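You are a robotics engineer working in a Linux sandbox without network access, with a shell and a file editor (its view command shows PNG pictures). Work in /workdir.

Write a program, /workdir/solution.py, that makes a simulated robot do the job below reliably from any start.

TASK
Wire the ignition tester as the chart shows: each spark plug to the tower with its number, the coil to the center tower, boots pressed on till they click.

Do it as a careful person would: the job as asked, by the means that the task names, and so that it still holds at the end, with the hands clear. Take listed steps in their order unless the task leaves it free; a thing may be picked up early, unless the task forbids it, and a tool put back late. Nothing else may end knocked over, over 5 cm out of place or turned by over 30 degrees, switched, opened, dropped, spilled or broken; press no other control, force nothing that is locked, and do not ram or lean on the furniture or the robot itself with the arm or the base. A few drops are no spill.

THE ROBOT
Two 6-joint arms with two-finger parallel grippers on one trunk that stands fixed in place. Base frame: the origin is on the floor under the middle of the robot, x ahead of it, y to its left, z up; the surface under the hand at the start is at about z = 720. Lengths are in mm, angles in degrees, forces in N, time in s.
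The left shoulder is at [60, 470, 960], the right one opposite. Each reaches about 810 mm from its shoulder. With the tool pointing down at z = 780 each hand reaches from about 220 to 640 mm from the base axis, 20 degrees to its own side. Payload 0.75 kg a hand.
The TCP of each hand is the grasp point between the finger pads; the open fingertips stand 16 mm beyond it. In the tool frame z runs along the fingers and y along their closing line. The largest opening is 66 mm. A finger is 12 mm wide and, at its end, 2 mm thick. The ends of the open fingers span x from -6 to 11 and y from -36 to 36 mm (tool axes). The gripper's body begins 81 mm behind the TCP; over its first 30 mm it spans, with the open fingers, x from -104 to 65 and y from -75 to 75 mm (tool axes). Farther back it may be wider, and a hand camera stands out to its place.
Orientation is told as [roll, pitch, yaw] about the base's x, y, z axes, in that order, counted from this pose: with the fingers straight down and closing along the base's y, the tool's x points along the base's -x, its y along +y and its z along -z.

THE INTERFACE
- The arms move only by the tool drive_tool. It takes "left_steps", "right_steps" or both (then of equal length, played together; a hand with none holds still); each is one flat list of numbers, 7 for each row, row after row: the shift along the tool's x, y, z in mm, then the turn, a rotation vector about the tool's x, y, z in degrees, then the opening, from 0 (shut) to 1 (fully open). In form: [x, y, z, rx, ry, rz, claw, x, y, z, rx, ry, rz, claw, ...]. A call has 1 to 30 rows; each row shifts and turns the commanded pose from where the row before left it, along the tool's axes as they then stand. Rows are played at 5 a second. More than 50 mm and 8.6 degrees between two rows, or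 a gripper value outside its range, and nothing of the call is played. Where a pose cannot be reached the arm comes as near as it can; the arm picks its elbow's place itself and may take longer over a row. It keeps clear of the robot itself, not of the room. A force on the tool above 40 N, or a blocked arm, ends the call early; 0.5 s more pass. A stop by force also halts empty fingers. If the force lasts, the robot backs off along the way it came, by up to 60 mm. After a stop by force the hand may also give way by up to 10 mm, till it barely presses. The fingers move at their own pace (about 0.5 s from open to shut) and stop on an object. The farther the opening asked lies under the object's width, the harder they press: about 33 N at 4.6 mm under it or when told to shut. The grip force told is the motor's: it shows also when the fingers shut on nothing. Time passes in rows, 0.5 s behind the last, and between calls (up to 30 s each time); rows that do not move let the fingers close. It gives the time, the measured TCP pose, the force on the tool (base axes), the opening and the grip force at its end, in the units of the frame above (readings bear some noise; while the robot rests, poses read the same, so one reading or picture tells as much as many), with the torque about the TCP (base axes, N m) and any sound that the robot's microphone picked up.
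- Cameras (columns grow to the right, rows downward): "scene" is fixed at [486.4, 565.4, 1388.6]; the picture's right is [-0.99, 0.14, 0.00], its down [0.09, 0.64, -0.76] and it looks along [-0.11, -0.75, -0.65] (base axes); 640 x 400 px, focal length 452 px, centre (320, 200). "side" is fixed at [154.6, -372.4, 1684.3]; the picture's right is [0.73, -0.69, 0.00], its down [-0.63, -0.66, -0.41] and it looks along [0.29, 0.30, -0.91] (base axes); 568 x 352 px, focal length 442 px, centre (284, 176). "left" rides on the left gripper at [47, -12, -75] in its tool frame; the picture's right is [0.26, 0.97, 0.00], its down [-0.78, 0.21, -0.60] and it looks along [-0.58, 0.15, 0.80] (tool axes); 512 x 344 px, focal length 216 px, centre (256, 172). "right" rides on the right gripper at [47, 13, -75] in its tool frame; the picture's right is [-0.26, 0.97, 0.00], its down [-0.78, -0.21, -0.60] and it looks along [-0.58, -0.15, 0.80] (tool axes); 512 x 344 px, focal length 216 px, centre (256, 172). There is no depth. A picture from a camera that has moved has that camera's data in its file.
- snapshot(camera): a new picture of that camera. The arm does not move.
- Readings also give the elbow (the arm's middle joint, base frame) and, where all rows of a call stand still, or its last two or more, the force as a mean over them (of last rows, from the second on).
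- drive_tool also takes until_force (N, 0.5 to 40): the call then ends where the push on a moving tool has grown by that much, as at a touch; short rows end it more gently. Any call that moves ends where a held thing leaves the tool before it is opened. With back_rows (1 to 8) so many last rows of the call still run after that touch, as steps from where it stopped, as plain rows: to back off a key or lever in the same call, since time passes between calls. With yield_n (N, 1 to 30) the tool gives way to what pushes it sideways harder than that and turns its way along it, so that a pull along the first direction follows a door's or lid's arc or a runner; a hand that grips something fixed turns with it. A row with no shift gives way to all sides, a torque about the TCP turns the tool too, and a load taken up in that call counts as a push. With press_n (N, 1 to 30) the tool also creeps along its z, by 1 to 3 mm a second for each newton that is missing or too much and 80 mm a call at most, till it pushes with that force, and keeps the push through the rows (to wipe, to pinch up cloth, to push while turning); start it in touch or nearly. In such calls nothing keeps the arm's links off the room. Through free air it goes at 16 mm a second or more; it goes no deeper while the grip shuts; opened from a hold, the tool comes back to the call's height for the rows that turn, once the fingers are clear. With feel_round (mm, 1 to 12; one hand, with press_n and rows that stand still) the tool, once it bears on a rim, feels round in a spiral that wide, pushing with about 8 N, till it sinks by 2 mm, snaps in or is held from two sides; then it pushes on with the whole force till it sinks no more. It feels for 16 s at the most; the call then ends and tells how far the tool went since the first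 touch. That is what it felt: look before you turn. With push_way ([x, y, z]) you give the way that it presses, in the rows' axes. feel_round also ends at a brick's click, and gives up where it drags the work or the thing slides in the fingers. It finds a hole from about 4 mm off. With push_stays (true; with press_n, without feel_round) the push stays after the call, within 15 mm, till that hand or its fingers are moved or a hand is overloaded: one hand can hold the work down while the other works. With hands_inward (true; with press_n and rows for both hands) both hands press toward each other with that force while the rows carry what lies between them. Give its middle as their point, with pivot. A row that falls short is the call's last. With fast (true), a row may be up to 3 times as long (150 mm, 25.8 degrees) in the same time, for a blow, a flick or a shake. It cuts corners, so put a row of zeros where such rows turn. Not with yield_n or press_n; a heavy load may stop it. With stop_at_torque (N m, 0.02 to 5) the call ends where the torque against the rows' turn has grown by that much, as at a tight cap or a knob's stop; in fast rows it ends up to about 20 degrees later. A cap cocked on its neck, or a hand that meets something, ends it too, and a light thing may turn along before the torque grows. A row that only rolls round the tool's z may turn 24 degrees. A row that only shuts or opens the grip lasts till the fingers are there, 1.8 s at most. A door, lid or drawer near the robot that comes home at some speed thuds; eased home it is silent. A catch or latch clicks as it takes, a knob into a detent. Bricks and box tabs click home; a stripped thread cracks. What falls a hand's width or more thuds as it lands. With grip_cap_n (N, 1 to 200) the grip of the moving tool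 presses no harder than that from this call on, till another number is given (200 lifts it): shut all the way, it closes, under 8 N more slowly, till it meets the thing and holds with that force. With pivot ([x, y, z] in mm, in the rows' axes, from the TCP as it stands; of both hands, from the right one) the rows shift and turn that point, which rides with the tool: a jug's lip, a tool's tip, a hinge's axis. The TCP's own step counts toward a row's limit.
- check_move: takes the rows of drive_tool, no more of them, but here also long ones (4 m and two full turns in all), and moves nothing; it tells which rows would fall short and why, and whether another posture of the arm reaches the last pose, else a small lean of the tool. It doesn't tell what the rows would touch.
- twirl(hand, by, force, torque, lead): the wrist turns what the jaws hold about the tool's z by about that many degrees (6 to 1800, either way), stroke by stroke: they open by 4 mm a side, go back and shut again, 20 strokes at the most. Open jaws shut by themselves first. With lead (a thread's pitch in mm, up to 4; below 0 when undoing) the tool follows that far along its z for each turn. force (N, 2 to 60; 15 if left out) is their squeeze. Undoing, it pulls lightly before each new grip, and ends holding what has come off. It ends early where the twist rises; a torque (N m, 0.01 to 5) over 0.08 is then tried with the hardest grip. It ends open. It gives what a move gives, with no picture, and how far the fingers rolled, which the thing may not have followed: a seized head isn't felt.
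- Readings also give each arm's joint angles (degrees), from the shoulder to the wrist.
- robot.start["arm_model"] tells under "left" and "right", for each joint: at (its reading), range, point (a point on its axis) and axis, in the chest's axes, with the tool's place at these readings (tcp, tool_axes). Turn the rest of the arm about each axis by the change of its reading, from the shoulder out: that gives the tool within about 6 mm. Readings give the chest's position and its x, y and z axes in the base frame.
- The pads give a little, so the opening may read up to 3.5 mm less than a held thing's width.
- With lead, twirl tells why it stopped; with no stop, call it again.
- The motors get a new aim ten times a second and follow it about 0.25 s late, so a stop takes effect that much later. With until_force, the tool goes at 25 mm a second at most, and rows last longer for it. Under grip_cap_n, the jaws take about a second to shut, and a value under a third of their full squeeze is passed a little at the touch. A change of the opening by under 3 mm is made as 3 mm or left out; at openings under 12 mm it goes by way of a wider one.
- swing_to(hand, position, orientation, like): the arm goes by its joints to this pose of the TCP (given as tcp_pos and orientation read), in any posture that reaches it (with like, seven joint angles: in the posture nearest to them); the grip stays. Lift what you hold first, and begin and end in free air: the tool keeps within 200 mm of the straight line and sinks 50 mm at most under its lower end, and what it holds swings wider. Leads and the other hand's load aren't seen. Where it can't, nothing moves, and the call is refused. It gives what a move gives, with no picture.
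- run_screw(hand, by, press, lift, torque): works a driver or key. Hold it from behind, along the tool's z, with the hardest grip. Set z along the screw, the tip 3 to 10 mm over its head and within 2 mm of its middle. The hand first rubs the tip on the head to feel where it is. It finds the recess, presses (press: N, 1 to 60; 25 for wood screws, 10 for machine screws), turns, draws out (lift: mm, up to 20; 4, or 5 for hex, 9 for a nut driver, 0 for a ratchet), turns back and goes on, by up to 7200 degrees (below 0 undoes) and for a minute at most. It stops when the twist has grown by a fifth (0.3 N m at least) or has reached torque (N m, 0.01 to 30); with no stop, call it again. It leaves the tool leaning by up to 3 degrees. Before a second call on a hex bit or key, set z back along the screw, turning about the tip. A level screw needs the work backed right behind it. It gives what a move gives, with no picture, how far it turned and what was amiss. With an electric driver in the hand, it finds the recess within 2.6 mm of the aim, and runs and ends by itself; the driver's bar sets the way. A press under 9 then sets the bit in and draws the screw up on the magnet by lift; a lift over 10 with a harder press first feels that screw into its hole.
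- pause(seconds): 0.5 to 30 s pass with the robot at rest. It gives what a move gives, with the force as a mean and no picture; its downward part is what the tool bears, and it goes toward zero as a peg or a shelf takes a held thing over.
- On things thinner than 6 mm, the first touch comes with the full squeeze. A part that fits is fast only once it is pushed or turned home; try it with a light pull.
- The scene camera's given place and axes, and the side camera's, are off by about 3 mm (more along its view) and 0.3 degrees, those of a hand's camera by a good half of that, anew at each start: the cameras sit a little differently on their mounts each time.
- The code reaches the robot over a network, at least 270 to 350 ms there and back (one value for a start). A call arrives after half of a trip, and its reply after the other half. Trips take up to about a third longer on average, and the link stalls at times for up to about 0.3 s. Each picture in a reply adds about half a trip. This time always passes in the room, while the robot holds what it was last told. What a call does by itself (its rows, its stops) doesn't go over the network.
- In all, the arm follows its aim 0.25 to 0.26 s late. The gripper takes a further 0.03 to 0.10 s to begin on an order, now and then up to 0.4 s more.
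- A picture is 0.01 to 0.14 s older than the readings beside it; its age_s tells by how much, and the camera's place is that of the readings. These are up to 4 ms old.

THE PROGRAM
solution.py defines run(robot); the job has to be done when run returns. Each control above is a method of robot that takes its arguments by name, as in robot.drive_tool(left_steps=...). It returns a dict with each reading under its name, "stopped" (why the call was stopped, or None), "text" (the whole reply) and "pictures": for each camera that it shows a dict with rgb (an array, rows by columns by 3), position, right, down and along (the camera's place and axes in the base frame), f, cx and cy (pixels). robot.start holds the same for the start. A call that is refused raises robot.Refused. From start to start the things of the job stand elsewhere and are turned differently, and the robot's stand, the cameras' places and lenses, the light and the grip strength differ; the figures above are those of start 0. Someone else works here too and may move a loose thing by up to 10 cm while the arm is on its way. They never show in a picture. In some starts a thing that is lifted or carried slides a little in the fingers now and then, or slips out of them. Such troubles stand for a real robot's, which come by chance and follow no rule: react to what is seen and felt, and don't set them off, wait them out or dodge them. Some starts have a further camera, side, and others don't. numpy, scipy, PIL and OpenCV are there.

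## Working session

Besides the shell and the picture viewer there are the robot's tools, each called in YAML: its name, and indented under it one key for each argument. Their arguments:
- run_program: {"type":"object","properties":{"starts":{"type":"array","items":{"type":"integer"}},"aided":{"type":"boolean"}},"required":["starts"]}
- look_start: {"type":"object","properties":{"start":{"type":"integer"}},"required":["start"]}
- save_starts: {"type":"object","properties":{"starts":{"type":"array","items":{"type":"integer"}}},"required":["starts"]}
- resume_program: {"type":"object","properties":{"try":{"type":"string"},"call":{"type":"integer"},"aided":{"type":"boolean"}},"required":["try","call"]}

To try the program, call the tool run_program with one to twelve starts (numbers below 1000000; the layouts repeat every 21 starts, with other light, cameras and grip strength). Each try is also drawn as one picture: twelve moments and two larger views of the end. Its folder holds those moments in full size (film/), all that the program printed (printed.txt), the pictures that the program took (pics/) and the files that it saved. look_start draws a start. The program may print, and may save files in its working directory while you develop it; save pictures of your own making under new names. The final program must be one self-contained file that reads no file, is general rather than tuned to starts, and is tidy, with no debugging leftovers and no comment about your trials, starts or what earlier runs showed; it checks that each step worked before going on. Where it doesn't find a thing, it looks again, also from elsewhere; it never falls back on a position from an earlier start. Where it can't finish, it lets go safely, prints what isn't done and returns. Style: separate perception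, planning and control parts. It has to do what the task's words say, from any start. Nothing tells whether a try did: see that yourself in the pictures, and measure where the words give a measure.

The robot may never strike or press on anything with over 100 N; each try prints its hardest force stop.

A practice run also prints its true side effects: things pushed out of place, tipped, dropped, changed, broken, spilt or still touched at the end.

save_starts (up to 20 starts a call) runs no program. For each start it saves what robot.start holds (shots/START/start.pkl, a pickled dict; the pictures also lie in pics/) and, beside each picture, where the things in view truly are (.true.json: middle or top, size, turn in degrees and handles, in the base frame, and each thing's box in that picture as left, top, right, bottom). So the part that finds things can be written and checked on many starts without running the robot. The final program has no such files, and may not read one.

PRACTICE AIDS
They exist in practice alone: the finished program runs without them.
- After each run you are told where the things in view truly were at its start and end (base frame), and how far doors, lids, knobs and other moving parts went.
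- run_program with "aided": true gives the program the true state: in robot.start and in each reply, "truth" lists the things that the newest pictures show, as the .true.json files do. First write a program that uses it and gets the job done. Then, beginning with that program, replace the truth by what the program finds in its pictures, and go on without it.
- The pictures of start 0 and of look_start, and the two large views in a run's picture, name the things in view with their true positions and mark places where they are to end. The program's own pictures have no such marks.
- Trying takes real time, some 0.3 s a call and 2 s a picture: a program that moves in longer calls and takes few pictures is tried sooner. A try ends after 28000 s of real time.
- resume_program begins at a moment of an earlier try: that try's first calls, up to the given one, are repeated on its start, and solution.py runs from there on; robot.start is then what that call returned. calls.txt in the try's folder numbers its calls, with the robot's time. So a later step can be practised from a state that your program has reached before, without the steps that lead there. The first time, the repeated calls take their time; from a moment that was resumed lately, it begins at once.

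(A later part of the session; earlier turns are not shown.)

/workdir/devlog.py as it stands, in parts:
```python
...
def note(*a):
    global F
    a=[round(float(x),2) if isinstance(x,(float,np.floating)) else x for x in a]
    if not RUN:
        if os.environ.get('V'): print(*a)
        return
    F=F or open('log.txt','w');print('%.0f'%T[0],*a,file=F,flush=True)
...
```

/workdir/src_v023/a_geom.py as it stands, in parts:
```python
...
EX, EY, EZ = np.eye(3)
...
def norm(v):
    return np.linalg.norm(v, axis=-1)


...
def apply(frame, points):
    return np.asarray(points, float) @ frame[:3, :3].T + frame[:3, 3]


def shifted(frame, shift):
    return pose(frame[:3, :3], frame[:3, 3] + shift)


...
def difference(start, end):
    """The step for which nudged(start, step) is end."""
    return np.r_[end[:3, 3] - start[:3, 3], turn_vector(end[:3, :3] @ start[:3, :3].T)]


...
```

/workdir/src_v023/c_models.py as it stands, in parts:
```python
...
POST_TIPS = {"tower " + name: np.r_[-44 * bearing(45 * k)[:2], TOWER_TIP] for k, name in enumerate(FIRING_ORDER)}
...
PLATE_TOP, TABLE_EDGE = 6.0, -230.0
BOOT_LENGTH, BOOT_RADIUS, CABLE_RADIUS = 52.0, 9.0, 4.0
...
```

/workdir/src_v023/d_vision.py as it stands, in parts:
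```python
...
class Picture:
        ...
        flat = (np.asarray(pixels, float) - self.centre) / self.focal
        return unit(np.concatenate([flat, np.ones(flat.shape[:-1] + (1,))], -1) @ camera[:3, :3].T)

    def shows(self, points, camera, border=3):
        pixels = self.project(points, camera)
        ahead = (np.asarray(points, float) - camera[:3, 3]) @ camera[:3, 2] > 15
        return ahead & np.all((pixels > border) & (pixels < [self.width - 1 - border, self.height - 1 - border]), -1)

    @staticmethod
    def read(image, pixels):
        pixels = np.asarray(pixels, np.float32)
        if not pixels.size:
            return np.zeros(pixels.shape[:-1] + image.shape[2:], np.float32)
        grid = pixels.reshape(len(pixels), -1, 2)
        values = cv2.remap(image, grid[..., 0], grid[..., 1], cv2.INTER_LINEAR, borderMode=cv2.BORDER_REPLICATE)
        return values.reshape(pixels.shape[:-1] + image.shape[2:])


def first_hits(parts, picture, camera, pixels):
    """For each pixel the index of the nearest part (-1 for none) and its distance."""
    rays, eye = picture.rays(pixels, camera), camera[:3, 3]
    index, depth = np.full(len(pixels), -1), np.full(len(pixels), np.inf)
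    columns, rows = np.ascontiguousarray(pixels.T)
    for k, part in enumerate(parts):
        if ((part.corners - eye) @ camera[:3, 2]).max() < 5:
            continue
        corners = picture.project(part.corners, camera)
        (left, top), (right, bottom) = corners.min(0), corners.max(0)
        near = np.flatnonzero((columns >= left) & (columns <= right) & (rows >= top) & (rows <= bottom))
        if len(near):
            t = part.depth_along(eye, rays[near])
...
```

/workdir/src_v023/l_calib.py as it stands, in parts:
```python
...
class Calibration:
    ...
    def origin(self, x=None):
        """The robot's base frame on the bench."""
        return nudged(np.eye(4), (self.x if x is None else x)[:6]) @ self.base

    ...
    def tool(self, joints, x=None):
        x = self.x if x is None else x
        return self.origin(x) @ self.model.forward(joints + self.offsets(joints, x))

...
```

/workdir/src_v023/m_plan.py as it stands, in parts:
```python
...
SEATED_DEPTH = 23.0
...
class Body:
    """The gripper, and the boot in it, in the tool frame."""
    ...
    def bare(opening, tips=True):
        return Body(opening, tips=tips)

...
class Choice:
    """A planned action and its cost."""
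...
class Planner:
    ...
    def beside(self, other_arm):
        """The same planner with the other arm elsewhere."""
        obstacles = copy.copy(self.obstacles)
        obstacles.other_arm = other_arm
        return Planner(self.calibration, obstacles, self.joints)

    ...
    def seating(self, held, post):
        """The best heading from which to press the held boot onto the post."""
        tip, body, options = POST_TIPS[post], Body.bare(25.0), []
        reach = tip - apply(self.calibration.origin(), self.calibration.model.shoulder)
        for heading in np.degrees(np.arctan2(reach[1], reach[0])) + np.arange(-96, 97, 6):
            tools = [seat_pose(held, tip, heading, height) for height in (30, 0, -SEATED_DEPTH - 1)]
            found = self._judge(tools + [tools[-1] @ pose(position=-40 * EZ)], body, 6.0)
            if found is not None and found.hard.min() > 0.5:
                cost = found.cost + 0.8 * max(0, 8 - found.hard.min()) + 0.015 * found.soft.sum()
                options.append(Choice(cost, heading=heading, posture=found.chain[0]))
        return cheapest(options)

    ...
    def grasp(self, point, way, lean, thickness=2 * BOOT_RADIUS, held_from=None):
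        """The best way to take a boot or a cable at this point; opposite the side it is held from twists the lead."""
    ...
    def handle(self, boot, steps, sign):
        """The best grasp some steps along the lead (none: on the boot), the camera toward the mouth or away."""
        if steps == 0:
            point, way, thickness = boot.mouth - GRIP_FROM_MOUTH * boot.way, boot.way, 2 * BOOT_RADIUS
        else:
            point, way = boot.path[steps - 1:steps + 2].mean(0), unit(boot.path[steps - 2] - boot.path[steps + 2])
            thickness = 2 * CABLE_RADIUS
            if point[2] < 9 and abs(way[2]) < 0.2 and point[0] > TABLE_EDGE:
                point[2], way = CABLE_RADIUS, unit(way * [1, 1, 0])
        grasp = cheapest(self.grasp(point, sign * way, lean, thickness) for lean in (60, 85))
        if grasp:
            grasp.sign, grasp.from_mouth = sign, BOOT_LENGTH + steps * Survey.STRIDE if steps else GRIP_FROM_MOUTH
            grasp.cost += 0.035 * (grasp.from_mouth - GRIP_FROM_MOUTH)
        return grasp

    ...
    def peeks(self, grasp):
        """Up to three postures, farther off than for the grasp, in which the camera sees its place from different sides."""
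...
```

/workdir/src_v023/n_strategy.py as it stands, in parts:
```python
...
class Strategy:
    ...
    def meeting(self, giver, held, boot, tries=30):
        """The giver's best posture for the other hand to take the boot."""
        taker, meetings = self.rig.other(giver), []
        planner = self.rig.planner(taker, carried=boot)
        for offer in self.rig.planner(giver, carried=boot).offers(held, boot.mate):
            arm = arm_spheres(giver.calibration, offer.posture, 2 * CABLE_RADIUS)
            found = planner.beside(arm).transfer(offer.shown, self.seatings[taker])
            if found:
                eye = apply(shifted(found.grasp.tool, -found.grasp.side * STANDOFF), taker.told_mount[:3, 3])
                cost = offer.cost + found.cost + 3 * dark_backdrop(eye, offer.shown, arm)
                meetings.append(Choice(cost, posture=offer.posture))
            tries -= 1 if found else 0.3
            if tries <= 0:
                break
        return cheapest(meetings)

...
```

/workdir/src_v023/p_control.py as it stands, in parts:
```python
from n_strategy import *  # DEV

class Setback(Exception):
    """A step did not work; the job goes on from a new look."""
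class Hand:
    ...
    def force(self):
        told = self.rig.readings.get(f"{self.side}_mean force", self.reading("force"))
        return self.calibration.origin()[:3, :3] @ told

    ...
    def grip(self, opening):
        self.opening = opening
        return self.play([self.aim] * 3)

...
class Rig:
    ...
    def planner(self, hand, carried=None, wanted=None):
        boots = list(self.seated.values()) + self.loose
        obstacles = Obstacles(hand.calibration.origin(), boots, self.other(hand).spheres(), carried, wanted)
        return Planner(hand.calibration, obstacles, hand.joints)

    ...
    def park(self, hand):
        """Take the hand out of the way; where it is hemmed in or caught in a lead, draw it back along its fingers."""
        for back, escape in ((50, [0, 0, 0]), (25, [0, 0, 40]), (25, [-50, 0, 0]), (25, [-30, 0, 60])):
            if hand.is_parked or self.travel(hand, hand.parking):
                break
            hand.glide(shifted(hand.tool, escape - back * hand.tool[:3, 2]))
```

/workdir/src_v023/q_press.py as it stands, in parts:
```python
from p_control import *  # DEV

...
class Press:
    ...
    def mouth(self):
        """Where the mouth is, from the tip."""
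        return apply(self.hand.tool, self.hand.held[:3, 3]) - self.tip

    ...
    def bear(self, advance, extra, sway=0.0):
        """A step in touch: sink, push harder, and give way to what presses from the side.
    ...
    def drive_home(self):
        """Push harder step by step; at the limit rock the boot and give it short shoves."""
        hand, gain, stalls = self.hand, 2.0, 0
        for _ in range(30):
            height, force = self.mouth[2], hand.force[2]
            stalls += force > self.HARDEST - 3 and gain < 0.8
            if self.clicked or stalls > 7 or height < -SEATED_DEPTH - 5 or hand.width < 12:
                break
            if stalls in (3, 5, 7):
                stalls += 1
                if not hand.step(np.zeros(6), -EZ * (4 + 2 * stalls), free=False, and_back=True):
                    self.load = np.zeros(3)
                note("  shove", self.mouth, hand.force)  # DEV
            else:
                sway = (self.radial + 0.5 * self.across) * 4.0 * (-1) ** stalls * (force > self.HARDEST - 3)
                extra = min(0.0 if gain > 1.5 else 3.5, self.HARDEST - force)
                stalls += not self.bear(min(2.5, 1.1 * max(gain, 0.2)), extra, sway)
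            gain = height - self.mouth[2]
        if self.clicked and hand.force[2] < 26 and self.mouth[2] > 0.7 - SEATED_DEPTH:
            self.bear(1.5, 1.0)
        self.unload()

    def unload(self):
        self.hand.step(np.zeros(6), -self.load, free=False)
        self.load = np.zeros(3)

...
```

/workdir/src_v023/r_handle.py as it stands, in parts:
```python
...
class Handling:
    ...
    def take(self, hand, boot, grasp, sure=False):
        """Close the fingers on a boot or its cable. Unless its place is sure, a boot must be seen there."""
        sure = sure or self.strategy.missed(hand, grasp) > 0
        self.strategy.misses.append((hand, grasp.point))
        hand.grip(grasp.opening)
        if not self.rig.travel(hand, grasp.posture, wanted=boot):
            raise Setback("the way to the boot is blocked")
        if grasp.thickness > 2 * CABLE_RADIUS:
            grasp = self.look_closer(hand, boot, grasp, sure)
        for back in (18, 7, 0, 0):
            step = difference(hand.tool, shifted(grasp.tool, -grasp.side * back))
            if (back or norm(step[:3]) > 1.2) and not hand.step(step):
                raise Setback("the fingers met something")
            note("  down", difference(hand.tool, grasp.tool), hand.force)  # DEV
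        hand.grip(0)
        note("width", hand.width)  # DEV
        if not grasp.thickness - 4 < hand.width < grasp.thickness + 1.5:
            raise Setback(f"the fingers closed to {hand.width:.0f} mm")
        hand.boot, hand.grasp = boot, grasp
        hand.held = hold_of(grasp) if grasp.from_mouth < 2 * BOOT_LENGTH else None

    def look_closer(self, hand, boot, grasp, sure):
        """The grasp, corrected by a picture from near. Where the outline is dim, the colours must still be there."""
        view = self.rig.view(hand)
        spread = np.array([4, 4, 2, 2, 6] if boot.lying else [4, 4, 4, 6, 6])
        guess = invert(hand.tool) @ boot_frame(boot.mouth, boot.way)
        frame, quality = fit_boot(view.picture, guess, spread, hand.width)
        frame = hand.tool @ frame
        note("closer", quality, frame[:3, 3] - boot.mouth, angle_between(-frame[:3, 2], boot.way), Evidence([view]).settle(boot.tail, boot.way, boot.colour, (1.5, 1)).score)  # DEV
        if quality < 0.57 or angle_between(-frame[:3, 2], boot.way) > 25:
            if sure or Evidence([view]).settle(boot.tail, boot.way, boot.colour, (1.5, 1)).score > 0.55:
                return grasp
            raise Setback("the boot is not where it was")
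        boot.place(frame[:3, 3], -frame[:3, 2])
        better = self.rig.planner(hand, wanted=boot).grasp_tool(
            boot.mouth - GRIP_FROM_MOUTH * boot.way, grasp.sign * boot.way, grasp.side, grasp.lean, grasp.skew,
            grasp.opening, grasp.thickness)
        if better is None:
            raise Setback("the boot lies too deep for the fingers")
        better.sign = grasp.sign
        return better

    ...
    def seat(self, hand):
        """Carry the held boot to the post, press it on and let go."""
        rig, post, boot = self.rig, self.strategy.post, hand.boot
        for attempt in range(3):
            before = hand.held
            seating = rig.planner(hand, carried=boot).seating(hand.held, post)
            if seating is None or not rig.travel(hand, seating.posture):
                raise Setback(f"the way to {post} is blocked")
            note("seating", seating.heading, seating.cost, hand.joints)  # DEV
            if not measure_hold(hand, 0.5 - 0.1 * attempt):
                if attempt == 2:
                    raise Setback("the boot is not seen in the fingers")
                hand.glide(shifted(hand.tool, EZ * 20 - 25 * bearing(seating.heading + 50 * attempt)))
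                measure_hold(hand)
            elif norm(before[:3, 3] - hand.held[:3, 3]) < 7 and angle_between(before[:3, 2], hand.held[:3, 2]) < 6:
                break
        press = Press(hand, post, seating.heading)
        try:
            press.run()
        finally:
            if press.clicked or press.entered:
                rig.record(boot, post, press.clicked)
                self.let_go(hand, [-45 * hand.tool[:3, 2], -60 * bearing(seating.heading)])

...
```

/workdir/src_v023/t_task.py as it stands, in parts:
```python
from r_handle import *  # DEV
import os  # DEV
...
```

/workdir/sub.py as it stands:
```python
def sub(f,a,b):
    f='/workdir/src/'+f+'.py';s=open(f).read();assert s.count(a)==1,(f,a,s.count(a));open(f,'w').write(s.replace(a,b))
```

```bash
cd /workdir && cat > ed3.py <<'EOF'
from sub import sub
# 1. headings
sub('m_plan','''        """The best heading from which to press the held boot onto the post."""
        tip, body, options = POST_TIPS[post], Body.bare(25.0), []
        reach = tip - apply(self.calibration.origin(), self.calibration.model.shoulder)
        for heading in np.degrees(np.arctan2(reach[1], reach[0])) + np.arange(-96, 97, 6):
''','''        """The best heading from which to press the held boot onto the post: from the front, clear of the lead's arch."""
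        tip, body, options = POST_TIPS[post], Body.bare(25.0), []
        for heading in range(-52, 53, 4):
''')
sub('p_control','''(25, [0, 0, 40]), (25, [-50, 0, 0]), (25, [-30, 0, 60])''','''(25, [-70, 0, 0]), (25, [0, 0, 40]), (25, [-30, 0, 60])''')
# 2. bottom out
sub('q_press','''        if self.clicked and hand.force[2] < 26 and self.mouth[2] > 0.7 - SEATED_DEPTH:
            self.bear(1.5, 1.0)
        self.unload()
''','''        if self.clicked:
            self.bottom_out()
        self.unload()

    def bottom_out(self):
        """Push on after the click for as long as the boot sinks."""
        for _ in range(3):
            height, spare = self.mouth[2], self.HARDEST - norm(self.hand.force)
            if spare < 0 or not self.bear(1.5, min(1.0, spare - 2)) or height - self.mouth[2] < 0.6:
                break
''')
# 3./4. descent
sub('m_plan','''            if point[2] < 9 and abs(way[2]) < 0.2 and point[0] > TABLE_EDGE:''','''            if point[2] < 11 and abs(way[2]) < 0.25 and point[0] > TABLE_EDGE:''')
sub('r_handle','''        for back in (18, 7, 0, 0):
            step = difference(hand.tool, shifted(grasp.tool, -grasp.side * back))
            if (back or norm(step[:3]) > 1.2) and not hand.step(step):
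                raise Setback("the fingers met something")
            note("  down", difference(hand.tool, grasp.tool), hand.force)  # DEV
        hand.grip(0)
''','''        self.close_in(hand, grasp)
        if grasp.point[2] <= CABLE_RADIUS and grasp.point[0] > TABLE_EDGE:
            self.feel_table(hand)
        hand.grip(0)
''')
sub('r_handle','''    def look_closer(self,''','''    @staticmethod
    def close_in(hand, grasp):
        """Go from the standoff to the grasp in steps, and no farther if the fingers are held back."""
        free = None
        for back in (18, 7, 0, 0):
            goal = shifted(grasp.tool, -grasp.side * back)
            step = difference(hand.tool, goal)
            done = norm(step[:3]) < 1.2 or hand.step(step)
            note("  down", difference(hand.tool, grasp.tool), hand.force)  # DEV
            free = hand.force if free is None else free
            if not done or difference(hand.tool, goal)[:3] @ grasp.side > 6 and (free - hand.force) @ grasp.side > 17:
                raise Setback("the fingers met something")

    @staticmethod
    def feel_table(hand):
        """Lower the fingers till they touch lightly, for a lying cable escapes under them otherwise."""
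        for _ in range(4):
            if hand.force[2] > 8.5 or not hand.step(np.r_[-2 * EZ, 0, 0, 0]):
                break
            note("  feel", hand.tool[:3, 3], hand.force)  # DEV

    def look_closer(self,''')
# 5. peeks
sub('n_strategy','''                meetings.append(Choice(cost, posture=offer.posture))
''','''                cost += (9, 9, 1, 0)[len(planner.beside(arm).peeks(found.grasp))]
                meetings.append(Choice(cost, posture=offer.posture))
''')
# 6.
sub('r_handle','''(1.5, 1)).score > 0.55:''','''(1.5, 1)).score > 0.25:''')
# 7.
sub('r_handle','''                raise Setback(f"the way to {post} is blocked")''','''                raise Setback("the way is blocked" if hand.width > 12 else "the boot slipped out of the fingers")''')
EOF
python ed3.py; grep -h "  down" runs/023_start*/log.txt | sed 's/[][]/ /g' | awk '{d=sqrt($3*$3+$4*$4+$5*$5); if(d>5 && $5<-4) print int($11+0.5)}' | sort -n | uniq -c | tr '\n' ';'; cat src/a_geom.py src/b_shapes.py src/c_models.py
```

```text
      1 -7;      1 -6;      1 -5;      1 -3;      2 1;     21 3;     48 4;     59 5;     37 6;      6 7;      1 18;      1 27;import contextlib
import copy
import functools

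import cv2
import numpy as np
from scipy.spatial.transform import Rotation
import sys; sys.path.insert(0, '/workdir'); from devlog import note, keep  # DEV

# ----------------------------------------------------------------------------
# Geometry. Poses are 4 x 4 matrices, lengths are in mm, angles in degrees.
# ----------------------------------------------------------------------------

EX, EY, EZ = np.eye(3)
TOOL_DOWN = np.diag([-1.0, 1.0, -1.0])


def unit(v):
    v = np.asarray(v, float)
    return v / (np.linalg.norm(v, axis=-1, keepdims=True) + 1e-12)


def norm(v):
    return np.linalg.norm(v, axis=-1)


def turn(vector):
    """Rotation matrix of a rotation vector."""
    return cv2.Rodrigues(np.radians(np.asarray(vector, float)))[0]


def turn_about(axis, angles):
    """Rotation matrices about the x, y or z axis (0, 1 or 2)."""
    cos, sin = np.cos(np.radians(angles)), np.sin(np.radians(angles))
    i, j = (axis + 1) % 3, (axis + 2) % 3
    result = np.zeros(np.shape(angles) + (3, 3))
    result[..., axis, axis] = 1
    result[..., i, i], result[..., i, j], result[..., j, i], result[..., j, j] = cos, -sin, sin, cos
    return result


def turn_vector(matrix):
    return Rotation.from_matrix(matrix).as_rotvec(degrees=True)


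def angle_between(a, b):
    return np.degrees(np.arccos(np.clip(np.sum(unit(a) * unit(b), -1), -1, 1)))


def wrap(angle):
    return (angle + 180.0) % 360.0 - 180.0


def bearing(angle):
    return np.array([np.cos(np.radians(angle)), np.sin(np.radians(angle)), 0.0])


def pose(rotation=np.eye(3), position=(0, 0, 0)):
    result = np.zeros(np.shape(rotation)[:-2] + (4, 4))
    result[..., :3, :3], result[..., :3, 3], result[..., 3, 3] = rotation, position, 1
    return result


def invert(frame):
    return pose(frame[:3, :3].T, -frame[:3, :3].T @ frame[:3, 3])


def apply(frame, points):
    return np.asarray(points, float) @ frame[:3, :3].T + frame[:3, 3]


def shifted(frame, shift):
    return pose(frame[:3, :3], frame[:3, 3] + shift)


def nudged(frame, step):
    """The frame shifted by step[:3] and turned about its origin by step[3:], in the outer axes."""
    return pose(turn(step[3:]) @ frame[:3, :3], frame[:3, 3] + step[:3])


def difference(start, end):
    """The step for which nudged(start, step) is end."""
    return np.r_[end[:3, 3] - start[:3, 3], turn_vector(end[:3, :3] @ start[:3, :3].T)]


def tool_pose(position, orientation):
    """The pose of a tool from its place and its roll, pitch and yaw."""
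    return pose(Rotation.from_euler("xyz", orientation, degrees=True).as_matrix() @ TOOL_DOWN, position)
from a_geom import *  # DEV


class Part:
    """A convex solid between two rings of corners, with the look of its surface."""

    def __init__(self, low, high, look):
        self.look, self.sides = look, len(low)
        self.corners = np.vstack([low, high]).astype(float)
        low, high = self.corners[:self.sides], self.corners[self.sides:]
        i = np.arange(self.sides)
        j, n = np.roll(i, -1), self.sides
        normals = unit(np.vstack([np.cross(high[j] - low[i], high[i] - low[j]),
                                  np.cross(low[n // 3] - low[0], low[2 * n // 3] - low[0]),
                                  np.cross(high[n // 3] - high[0], high[2 * n // 3] - high[0])]))
        anchors = np.vstack([low, low[0], high[0]])
        self.normals = normals * np.sign(np.sum((anchors - self.corners.mean(0)) * normals, 1))[:, None]
        self.offsets = (self.corners @ self.normals.T).max(0)
        self.edges = np.r_[np.c_[i, j], np.c_[i + n, j + n], np.c_[j, j + n]]
        self.faces = np.r_[np.c_[i, 0 * i + n], np.c_[i, 0 * i + n + 1], np.c_[i, j]]
        self.sharp = np.sum(self.normals[self.faces[:, 0]] * self.normals[self.faces[:, 1]], 1) < 0.3

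    def placed(self, frame, look=None):
        corners = apply(frame, self.corners)
        return Part(corners[:self.sides], corners[self.sides:], look or self.look)

    def depth_along(self, eye, rays):
        """Where the rays from the eye enter the solid; infinite where they miss it."""
        slope = rays @ self.normals.T
        t = (self.offsets - self.normals @ eye) / np.where(np.abs(slope) < 1e-9, 1e-9, slope)
        enter = np.where(slope < 0, t, 0.0).max(1)
        return np.where(enter < np.where(slope >= 0, t, np.inf).min(1), enter, np.inf)

    def distance(self, points):
        """Distance from the solid; a little too small beside its edges, negative inside."""
        return (points @ self.normals.T - self.offsets).max(-1)


def box(xs, ys, zs, look):
    ring = np.array([[xs[0], ys[0]], [xs[1], ys[0]], [xs[1], ys[1]], [xs[0], ys[1]]])
    return Part(np.c_[ring, [zs[0]] * 4], np.c_[ring, [zs[1]] * 4], look)


def lathe(centre, profile, look, sides=20):
    """The solids of a profile of (height, radius) pairs turned about an upright axis."""
    angles = np.arange(sides) * 2 * np.pi / sides
    circle = np.c_[np.cos(angles), np.sin(angles)] * 2 / (1 + np.cos(np.pi / sides))
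    rings = [np.c_[np.add(centre, circle * radius), [height] * sides] for height, radius in profile]
    return [Part(a, b, look) for a, b in zip(rings, rings[1:]) if a[0, 2] != b[0, 2]]
from b_shapes import *  # DEV

# The bench frame has its origin on the table under the middle of the distributor cap,
# x toward the chart, y toward the coil and z up.

FIRING_ORDER = "15426378"
TOWER_TIP, PLUG_TIP = 136.0, 83.0
POST_TIPS = {"tower " + name: np.r_[-44 * bearing(45 * k)[:2], TOWER_TIP] for k, name in enumerate(FIRING_ORDER)}
POST_TIPS["center tower"] = np.array([0.0, 0.0, TOWER_TIP])
POST_TIPS.update({f"plug {k + 1}": np.array([0.0, -129.5 - 50 * k, PLUG_TIP]) for k in range(4)})
CHART = {"coil": "center tower", **{f"plug {k}": f"tower {k}" for k in "1234"}}
COIL_MOUTH = np.array([0.0, 150.0, 119.0])
PLATE_TOP, TABLE_EDGE = 6.0, -230.0

BOOT_LENGTH, BOOT_RADIUS, CABLE_RADIUS = 52.0, 9.0, 4.0
LEAD_COUNTS, CABLE_LENGTHS = {"yellow": 4, "blue": 1}, {"yellow": 400.0, "blue": 392.0}
BOOT_PROFILE = [(0.5, 8.87), (37, 8.87), (BOOT_LENGTH, 5.0)]


def boot_frame(mouth, way):
    """The frame of a boot: its origin is the middle of its mouth, and its z runs back toward the cable."""
    z = -unit(way)
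    x = unit(np.cross(EX if abs(z[0]) < 0.9 else EY, z))
    return pose(np.stack([x, np.cross(z, x), z], 1), mouth)


def boot_parts(frame=np.eye(4), look="dark"):
    return [part.placed(frame) for part in lathe((0, 0), BOOT_PROFILE, look)]


def tester_parts():
    parts = [box((-55, 69.5), (-334, 205), (0, PLATE_TOP), "plate"),
             box((-30, 15), (-306, -102), (PLATE_TOP, 40.6), "block")]
    parts += lathe((0, 0), [(68.8, 58.8), (103, 56.2), (108, 50.4)], "red", 40)
    parts += lathe((0, 0), [(PLATE_TOP, 30), (62, 45), (62, 58), (68.8, 58)], "screen")
    parts += [rod((25, -27, 50), (45, -50, 50), 6), rod((45, -50, 50), (62, -69, 50), 21)]
    parts += lathe(COIL_MOUTH[:2], [(PLATE_TOP, 27), (110.6, 27)], "coil", 24)
    for name, (x, y, z) in POST_TIPS.items():
        if "plug" in name:
            parts.append(box((-30.3, -30), (y - 11, y + 11), (12, 36.3), "label"))
            parts += lathe((x, y), [(40.6, 8.4), (49, 8.4), (49, 7.4), (55, 7.4)], "steel", 12)
            parts += lathe((x, y), [(55, 5.5), (62.5, 5.5), (62.5, 5), (75.3, 5), (77.3, 3.8)], "china", 12)
        else:
            parts += lathe((x, y), [(108, 8.4), (115, 7.4), (115, 4.9), (130, 4.9)], "red", 12)
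        parts += lathe((x, y), [(z - 6, 3.25), (z - 1.2, 3.25), (z, 2)], "steel", 12)
    return parts + boot_parts(boot_frame(COIL_MOUTH, -EZ))


def finger_parts(opening, look="screen"):
    """The two fingers in the tool frame."""
    parts = []
    for side in (-1, 1):
        place = lambda ring: np.array(ring, float) * [1, side, 1] + [0, side * opening / 2, 0]
        parts.append(Part(place([[9, 0, 17.5], [9, 2.5, 17.5], [2, 2.5, 12.5], [2, 0, 12.5]]),
                          place([[24.5, 3, -52], [24.5, 36, -52], [-22, 36, -62], [-22, 0, -62]]), look))
        knuckle = [[26 + 7 * np.cos(a), 0, -53 + 7 * np.sin(a)] for a in np.arange(10) * np.pi / 5]
        parts.append(Part(place(np.add(knuckle, [0, 4, 0])), place(np.add(knuckle, [0, 37, 0])), look))
        parts.append(Part(place([[26, 3, -55], [26, 39, -55], [-22, 39, -58], [-22, 0, -58]]),
                          place([[12, 0, -73], [12, 39, -73], [-22, 39, -73], [-22, 0, -73]]), look))
    return parts


def wrist_parts(look="screen"):
    """The gripper behind its fingers, in the tool frame: rail, camera, motor and the bracket on its back."""
    return [box((-23, 23), (-75, 75), (-102, -72), look), box((23, 62), (-25, 25), (-90, -68), look),
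            box((-40, 26), (-27, 27), (-200, -102), look), box((-114, -40), (-23, 23), (-134, -90), look)]


def rod(start, end, radius, look="screen"):
    frame = boot_frame(start, np.subtract(start, end))
    return lathe((0, 0), [(0, radius), (norm(np.subtract(end, start)), radius)], look, 8)[0].placed(frame)


def pad_parts(opening):
    return [box((-6, 6), sorted((side * opening / 2, side * (opening / 2 + 2.5))), (-10, 16), "screen")
            for side in (-1, 1)]
```

```bash
cd /workdir && cat src/d_vision.py src/k_arm.py src/l_calib.py
```

```text
from b_shapes import *  # DEV


class Picture:
    """One picture with its pinhole model. A camera pose has the axes right, down, along."""

    def __init__(self, data):
        self.rgb = np.asarray(data["rgb"], np.float32)
        self.height, self.width = self.rgb.shape[:2]
        self.focal, self.centre = data["f"], np.array([data["cx"], data["cy"]]) - 0.5
        axes = np.array([data["right"], data["down"], data["along"]]).T
        self.told = pose(Rotation.from_matrix(axes).as_matrix(), data["position"])
        self.camera = self.told
        smooth = cv2.GaussianBlur(self.rgb, (0, 0), 0.6)
        red, green, blue = np.moveaxis(np.log(smooth + 8), 2, 0)
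        self.red = np.clip((red - green - 0.42) / 0.38, 0, 1)
        self.linear = cv2.GaussianBlur((self.rgb / 255) ** 2.2, (0, 0), 0.6)
        self.tones = np.dstack([(red + green + blue) / 3, 1.5 * (red - green), 1.5 * (green - blue)])

    def project(self, points, camera):
        local = (np.asarray(points, float) - camera[:3, 3]) @ camera[:3, :3]
        return local[..., :2] / np.maximum(local[..., 2:], 1e-3) * self.focal + self.centre

    def rays(self, pixels, camera):
        flat = (np.asarray(pixels, float) - self.centre) / self.focal
        return unit(np.concatenate([flat, np.ones(flat.shape[:-1] + (1,))], -1) @ camera[:3, :3].T)

    def shows(self, points, camera, border=3):
        pixels = self.project(points, camera)
        ahead = (np.asarray(points, float) - camera[:3, 3]) @ camera[:3, 2] > 15
        return ahead & np.all((pixels > border) & (pixels < [self.width - 1 - border, self.height - 1 - border]), -1)

    @staticmethod
    def read(image, pixels):
        pixels = np.asarray(pixels, np.float32)
        if not pixels.size:
            return np.zeros(pixels.shape[:-1] + image.shape[2:], np.float32)
        grid = pixels.reshape(len(pixels), -1, 2)
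        values = cv2.remap(image, grid[..., 0], grid[..., 1], cv2.INTER_LINEAR, borderMode=cv2.BORDER_REPLICATE)
        return values.reshape(pixels.shape[:-1] + image.shape[2:])


def first_hits(parts, picture, camera, pixels):
    """For each pixel the index of the nearest part (-1 for none) and its distance."""
    rays, eye = picture.rays(pixels, camera), camera[:3, 3]
    index, depth = np.full(len(pixels), -1), np.full(len(pixels), np.inf)
    columns, rows = np.ascontiguousarray(pixels.T)
    for k, part in enumerate(parts):
        if ((part.corners - eye) @ camera[:3, 2]).max() < 5:
            continue
        corners = picture.project(part.corners, camera)
        (left, top), (right, bottom) = corners.min(0), corners.max(0)
        near = np.flatnonzero((columns >= left) & (columns <= right) & (rows >= top) & (rows <= bottom))
        if len(near):
            t = part.depth_along(eye, rays[near])
            nearer = t < depth[near]
            index[near[nearer]], depth[near[nearer]] = k, t[nearer]
    return index, depth


class Outline:
    """Points on the visible edges of some parts, with their outward directions in the picture."""

    def __init__(self, parts, screens, picture, camera, spacing=3.0):
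        eye, found = camera[:3, 3], []
        for k, part in enumerate(parts):
            front = (part.normals @ eye > part.offsets)[part.faces]
            rim = front[:, 0] != front[:, 1]
            chosen = np.flatnonzero(rim | (front[:, 0] & part.sharp))
            found.append(np.c_[part.corners[part.edges[chosen]].reshape(-1, 6), [k] * len(chosen), rim[chosen], chosen])
        found = np.vstack(found)
        a, b = found[:, :3], found[:, 3:6]
        length = norm(np.cross(b - a, unit((a + b) / 2 - eye))) / norm((a + b) / 2 - eye) * picture.focal
        total = np.cumsum(length)
        marks = np.arange(spacing / 2, total[-1], spacing)
        edge = np.searchsorted(total, marks)
        share = 1 - (total[edge] - marks) / length[edge]
        points = a[edge] + (b - a)[edge] * share[:, None]
        seen = picture.shows(points, camera)
        edge, points, share = edge[seen], points[seen], share[seen]
        owner, rim = found[edge, 6].astype(int), found[edge, 7] > 0
        pixels = picture.project(points, camera)
        along = unit(picture.project(points + unit(b - a)[edge] * 0.2, camera) - pixels)
        normals = np.c_[along[:, 1], -along[:, 0]]
        middles = picture.project(np.array([part.corners.mean(0) for part in parts]), camera)
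        normals *= np.sign(np.sum((pixels - middles[owner]) * normals, 1))[:, None]
        everything = list(parts) + list(screens)
        hits, depths = first_hits(everything, picture, camera, np.r_[pixels - 0.3 * normals, pixels + 2 * normals])
        looks = np.array([part.look for part in everything] + ["none"])
        count, distance = len(pixels), norm(points - eye)
        inner, outer = looks[hits[:count]], looks[hits[count:]]
        step = depths[count:] - distance
        keep = (hits[:count] == owner) & (inner != "screen") & (outer != "screen") & (step > -3)
        keep &= (inner != outer) | (rim & (step > 8) & (inner != "dark")) | (~rim & (inner == "block"))
        self.points, self.normals = points[keep], normals[keep]
        self.inner, self.outer = inner[keep], outer[keep]
        self.debug = np.c_[owner, found[edge, 8], share][keep]  # DEV

    def thinned(self, most):
        few, every = copy.copy(self), int(np.ceil(len(self.points) / most))
        few.points, few.normals = self.points[::every], self.normals[::every]
        few.inner, few.outer = self.inner[::every], self.outer[::every]
        return few

    def contrast(self, picture, pixels, blur=1):
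        """How much each of the pixels (points x places x 2) looks like its point's edge: 0 to 1."""
        tones = picture.tones if blur == 1 else cv2.GaussianBlur(picture.tones, (0, 0), 0.6 * blur)
        n = self.normals[:, None] * blur
        t = n[..., ::-1] * [1, -1]
        inside, outside = pixels - 0.8 * n, pixels + 0.8 * n
        across = picture.read(tones, outside) - picture.read(tones, inside)
        along = picture.read(tones, pixels + 0.8 * t) - picture.read(tones, pixels - 0.8 * t)
        strength = np.maximum(norm(across) - 1.5 * norm(along), 0)
        score = strength / (strength + 0.15)
        red_in, red_out = (picture.read(picture.red, pixels + side * (1 + 1 / blur) * n) for side in (-1, 1))
        is_red, on_red = (self.inner == "red")[:, None], (self.outer == "red")[:, None]
        hue = np.where(is_red, 0.15 + 0.85 * red_in, 1 - 0.7 * red_in)
        hue *= np.where(on_red, 0.15 + 0.85 * red_out, 1 - 0.5 * red_out)
        return score * np.where((self.inner == "dark")[:, None], np.where(across[..., 0] < 0, 0.1, 1), hue)

    def match(self, picture, pixels, reach):
        """For each point the offset along its normal of the likeliest edge, and that edge's contrast."""
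        steps = np.arange(-reach - 1.25, reach + 1.3, 0.5)
        n = self.normals[:, None]
        line = pixels[:, None] + steps[None, :, None] * n
        profile = sum(picture.read(picture.linear, line + side * n[..., ::-1] * [1, -1]) for side in (-0.8, 0, 0.8))
        slope = norm(profile[:, 3:] - profile[:, :-3])
        a, b, c = slope[:, :-2], slope[:, 1:-1], slope[:, 2:]
        offsets = (steps[2:-3] + 0.25) + np.clip(0.25 * (a - c) / np.minimum(a - 2 * b + c, -1e-9), -0.3, 0.3)
        score = self.contrast(picture, pixels[:, None] + offsets[..., None] * n) * ((b >= a) & (b >= c))
        best = (score * np.exp(-0.5 * (offsets / (0.7 * reach)) ** 2)).argmax(1)
        rows = np.arange(len(best))
        return offsets[rows, best], np.where(score[rows, best] > 0.12, score[rows, best], 0)


class Fit:
    """Aligns the outline of some parts with a picture.

    view(x) is the camera's pose among the parts for the unknowns x, each of which is expected to lie
    within about -1 to 1. Blinds are parts fixed to the camera that hide what is behind them.
    """

    EDGE_NOISE = 1.5

    def __init__(self, picture, parts, view, unknowns, blinds=(), tries=8):
        self.picture, self.parts, self.view, self.blinds = picture, parts, view, blinds
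        self.x = np.zeros(unknowns)
        self.information = np.zeros((unknowns, unknowns))
        self.quality, self.count = 0.0, 0
        outline = self._outline(self.x)
        if len(outline.points) >= 12:
            guesses = [self._refine(outline, x, (6, 4, 2.5)) for x in self._search(outline, tries)]
            self.x = max(guesses, key=lambda x: self._merit(outline, x))
            for reach in (4, 2):
                outline = self._outline(self.x)
                if len(outline.points) >= 12:
                    self.x = self._refine(outline, self.x, (reach, 2))
                    offsets, scores = outline.match(picture, picture.project(outline.points, view(self.x)), 2)
                    agree = (scores > 0.2) & (np.abs(offsets) < 1)
                    self.quality, self.count = agree.mean(), agree.sum()
        self.outline, self.camera = outline, view(self.x)

    def _outline(self, x):
        camera = self.view(x)
        return Outline(self.parts, [part.placed(camera) for part in self.blinds], self.picture, camera)

    def _linearise(self, points, x):
        pixels = self.picture.project(points, self.view(x))
        slopes = [self.picture.project(points, self.view(x + 0.01 * e)) - pixels for e in np.eye(len(x))]
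        return pixels, np.stack(slopes, 2) / 0.01

    def _search(self, outline, tries):
        """Starting values: the best of many draws, judged on a blurred picture."""
        few = outline.thinned(160)
        pixels, slopes = self._linearise(few.points, self.x)
        metric = np.einsum("pik,pil->kl", slopes, slopes) / len(pixels)
        wander = np.sqrt(np.trace(metric))
        if wander < 1.5:
            return [self.x]
        random = np.random.default_rng(0)
        draws = random.normal(size=(int(np.clip(wander ** 2 * 12, 200, 3000)), len(self.x))) * 1.3
        for blur, scatter in ((3, 0.35), (2, 0.15), (1.5, 0)):
            contrast = few.contrast(self.picture, pixels[:, None] + np.einsum("pik,dk->pdi", slopes, draws), blur)
            merit = contrast.mean(0) - 0.003 * np.sum(draws ** 2, 1)
            best = []
            while len(best) < (tries if scatter == 0 else 3 * tries) and merit.max() > -np.inf:
                best.append(draws[merit.argmax()])
                apart = draws - best[-1]
                merit[np.einsum("dk,kl,dl->d", apart, metric, apart) < (1.2 * blur) ** 2] = -np.inf
            draws = np.vstack([best] + [x + scatter * random.normal(size=(40, len(x))) for x in best])
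        return [self.x] + best

    def _refine(self, outline, x, reaches):
        for reach in reaches:
            pixels, slopes = self._linearise(outline.points, x)
            offsets, scores = outline.match(self.picture, pixels, reach)
            rows, step = np.einsum("pi,pik->pk", outline.normals, slopes), np.zeros(len(x))
            for _ in range(5):
                weights = scores / (1 + ((offsets - rows @ step) / (0.35 * reach)) ** 2) ** 2 / self.EDGE_NOISE ** 2
                self.information = rows.T @ (rows * weights[:, None])
                step = np.linalg.solve(self.information + np.eye(len(x)), rows.T @ (weights * offsets) - x)
            x = x + step
        return x

    def _merit(self, outline, x):
        offsets, scores = outline.match(self.picture, self.picture.project(outline.points, self.view(x)), 2)
        return np.mean(scores * np.exp(-0.5 * offsets ** 2)) - 0.003 * x @ x
from a_geom import *  # DEV


class ArmModel:
    """Closed-form kinematics of one arm: waist, shoulder, elbow and a spherical wrist."""

    REAL_JOINTS = [0, 1, 3, 4, 5, 6]

    def __init__(self, start, side):
        model = start["arm_model"][side]
        points = np.array(model["point"]) + start["chest position"]
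        tcp = np.array(model["tcp"]) + start["chest position"]
        self.mirror = np.array([1.0] * 6 if model["axis"][0][2] > 0 else [-1.0, 1, 1, -1, 1, -1])
        self.limits = np.array(model["range"])[self.REAL_JOINTS]
        self.shoulder = points[1]
        self.upper = norm(points[3] - points[1])
        self.fore = norm(points[5] - points[3])
        self.wrist_in_tool = np.array(model["tool_axes"]) @ (points[5] - tcp)
        self.crank = angle_between(points[3] - points[1], EZ) - model["at"][1]

    def chain(self, joints):
        """Tool pose, and a point and the axis of each joint; for one posture or an array of them."""
        q = np.moveaxis(joints * self.mirror, -1, 0)
        waist = turn_about(2, q[0])
        elbow = self.shoulder + (waist @ turn_about(1, q[1] + self.crank))[..., 2] * self.upper
        fore = waist @ turn_about(1, q[1] + q[2] - 90)
        wrist = elbow + fore[..., 0] * self.fore
        rolled = fore @ turn_about(0, q[3])
        hand = rolled @ turn_about(1, q[4]) @ turn_about(0, q[5])
        axes = hand[..., ::-1] * [-1, 1, 1]
        shoulder = self.shoulder + 0 * elbow
        points = np.stack([shoulder, shoulder, elbow, wrist, wrist, wrist], -2)
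        spins = np.stack([waist[..., 2], waist[..., 1], waist[..., 1], fore[..., 0], rolled[..., 1], hand[..., 0]], -2)
        return pose(axes, wrist - axes @ self.wrist_in_tool), points, spins * self.mirror[:, None]

    def forward(self, joints):
        return self.chain(joints)[0]

    def jacobian(self, joints):
        """Tool step (mm, degrees; base axes) for a degree of each joint."""
        tool, points, spins = self.chain(joints)
        return np.vstack([np.radians(np.cross(spins, tool[:3, 3] - points)).T, spins.T])

    def inverse(self, tool, margin=0.0):
        """The postures (two at most) that reach the pose and keep a margin to the joints' ends."""
        reach = apply(tool, self.wrist_in_tool) - self.shoulder
        span = norm(reach)
        if not abs(self.upper - self.fore) + 1 < span < self.upper + self.fore - 0.2:
            return []
        inner = lambda a, b, c: np.degrees(np.arccos((a * a + b * b - c * c) / (2 * a * b)))
        waist = np.degrees(np.arctan2(reach[1], reach[0]))
        shoulder = angle_between(reach, EZ) - inner(self.upper, span, self.fore) - self.crank
        elbow = 180 - inner(self.upper, self.fore, span) + self.crank
        fore = turn(EZ * waist) @ turn(EY * (shoulder + elbow - 90))
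        hand = fore.T @ np.stack([tool[:3, 2], tool[:3, 1], -tool[:3, 0]], 1)
        bend = np.degrees(np.arccos(np.clip(hand[0, 0], -1, 1)))
        roll = np.degrees(np.arctan2(hand[1, 0], -hand[2, 0]))
        spin = np.degrees(np.arctan2(hand[0, 1], hand[0, 2]))
        found = [np.array([waist, shoulder, elbow, wrap(roll + flip), sign * bend, wrap(spin + flip)]) * self.mirror
                 for flip, sign in ((0, 1), (180, -1))]
        return [q for q in found if self.room(q) >= margin]

    def room(self, joints):
        return min((joints - self.limits[:, 0]).min(), (self.limits[:, 1] - joints).min())

    def nearest(self, tool, like, margin=0.0):
        return min(self.inverse(tool, margin), key=lambda q: np.abs(q - like).max(), default=None)

    def gravity_share(self, joints):
        """The weight's torque on each joint, as a share of the most that it gets."""
        tool, points, spins = self.chain(joints)
        shoulder, elbow, wrist = points[..., 1:2, :], points[..., 2:3, :], points[..., 3:4, :]
        centres = [(shoulder + elbow) / 2, (elbow + wrist) / 2, wrist + 90 * tool[..., None, :3, 2]]
        levers = sum((centre - points) * (np.arange(6) <= last)[:, None] for centre, last in zip(centres, (1, 2, 5)))
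        return (spins[..., 1] * levers[..., 0] - spins[..., 0] * levers[..., 1]) / [1, 900, 500, 90, 90, 1]
from k_arm import *  # DEV
from c_models import *  # DEV
from d_vision import *  # DEV


class Calibration:
    """Where a hand truly is on the bench, learnt by a Kalman filter from its camera's views of the tester.

    The unknowns are the arm's place, each joint's offset, sag and gain, and the camera's seat.
    """

    SPREAD = np.r_[4, 4, 3, 0.3, 0.3, 0.6, 1.2, 1.0, 1.0, 3.0, 2.5, 3.0, 0.02, 0.2, 0.2, 0.4, 0.4, 0.02,
                   [0.004] * 6, 1.2, 1.2, 1.2, 0.15, 0.15, 0.15]
    SCATTER = np.array([0.4, 0.4, 0.4, 0.15, 0.15, 0.15])
    MIDDLE = np.array([30.0, 30, 90, 0, 50, 50])

    def __init__(self, model, base, mount):
        self.model, self.base, self.told_mount = model, base, mount
        self.x, self.covariance = np.zeros(len(self.SPREAD)), np.diag(self.SPREAD ** 2)
        self.views = 0

    def offsets(self, joints, x):
        return x[6:12] + x[12:18] * self.model.gravity_share(joints) + x[18:24] * (joints - self.MIDDLE)

    def origin(self, x=None):
        """The robot's base frame on the bench."""
        return nudged(np.eye(4), (self.x if x is None else x)[:6]) @ self.base

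    def mount(self, x=None):
        return nudged(self.told_mount, (self.x if x is None else x)[24:])

    def tool(self, joints, x=None):
        x = self.x if x is None else x
        return self.origin(x) @ self.model.forward(joints + self.offsets(joints, x))

    def skeleton(self, joints):
        """The tool's pose and the places of shoulder, elbow and wrist."""
        tool, points, _ = self.model.chain(joints + self.offsets(joints, self.x))
        return self.origin() @ tool, apply(self.origin(), points[..., 1:4, :])

    def postures(self, tool, margin=3.0):
        """The joint readings at which the tool truly has this pose."""
        found = [q - self.offsets(q, self.x) for q in self.model.inverse(invert(self.origin()) @ tool, -8)]
        return [q for q in found if self.model.room(q) >= margin]

    def posture(self, tool, like, margin=3.0):
        return min(self.postures(tool, margin), key=lambda q: np.abs(q - like).max(), default=None)

    def observe(self, picture, joints, parts, blinds):
        """Place the picture's camera on the bench, and learn from it if the tester is seen well."""
        tool, mount = self.tool(joints), self.mount()
        moved = lambda x: self.tool(joints, x) @ self.mount(x) @ invert(mount)
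        slopes = np.stack([difference(tool, moved(self.x + step)) / step.sum()
                           for step in np.diag(self.SPREAD * 0.01)], 1)
        prior = slopes @ self.covariance @ slopes.T + np.diag(self.SCATTER ** 2)
        root = np.linalg.cholesky(prior)
        fit = Fit(picture, parts, lambda x: nudged(tool, root @ x) @ mount, 6,
                  [part.placed(invert(mount)) for part in blinds])
        picture.camera, picture.fit = tool @ mount, fit
        surprise = fit.x @ fit.x
        fits = fit.quality > 0.42 and surprise < 40 or self.views >= 6 and fit.quality > 0.25 and surprise < 12
        picture.placed = fits and fit.count >= (25 if self.views >= 3 else 120)
        if picture.placed:
            gain = self.covariance @ slopes.T @ np.linalg.inv(prior)
            posterior = root @ np.linalg.inv(np.eye(6) + fit.information) @ root.T
            self.x = self.x + gain @ root @ fit.x
            self.covariance += np.diag((0.01 * self.SPREAD) ** 2) - gain @ (prior - posterior) @ gain.T
            self.views += 1
            picture.camera = fit.camera
        return picture.placed
```

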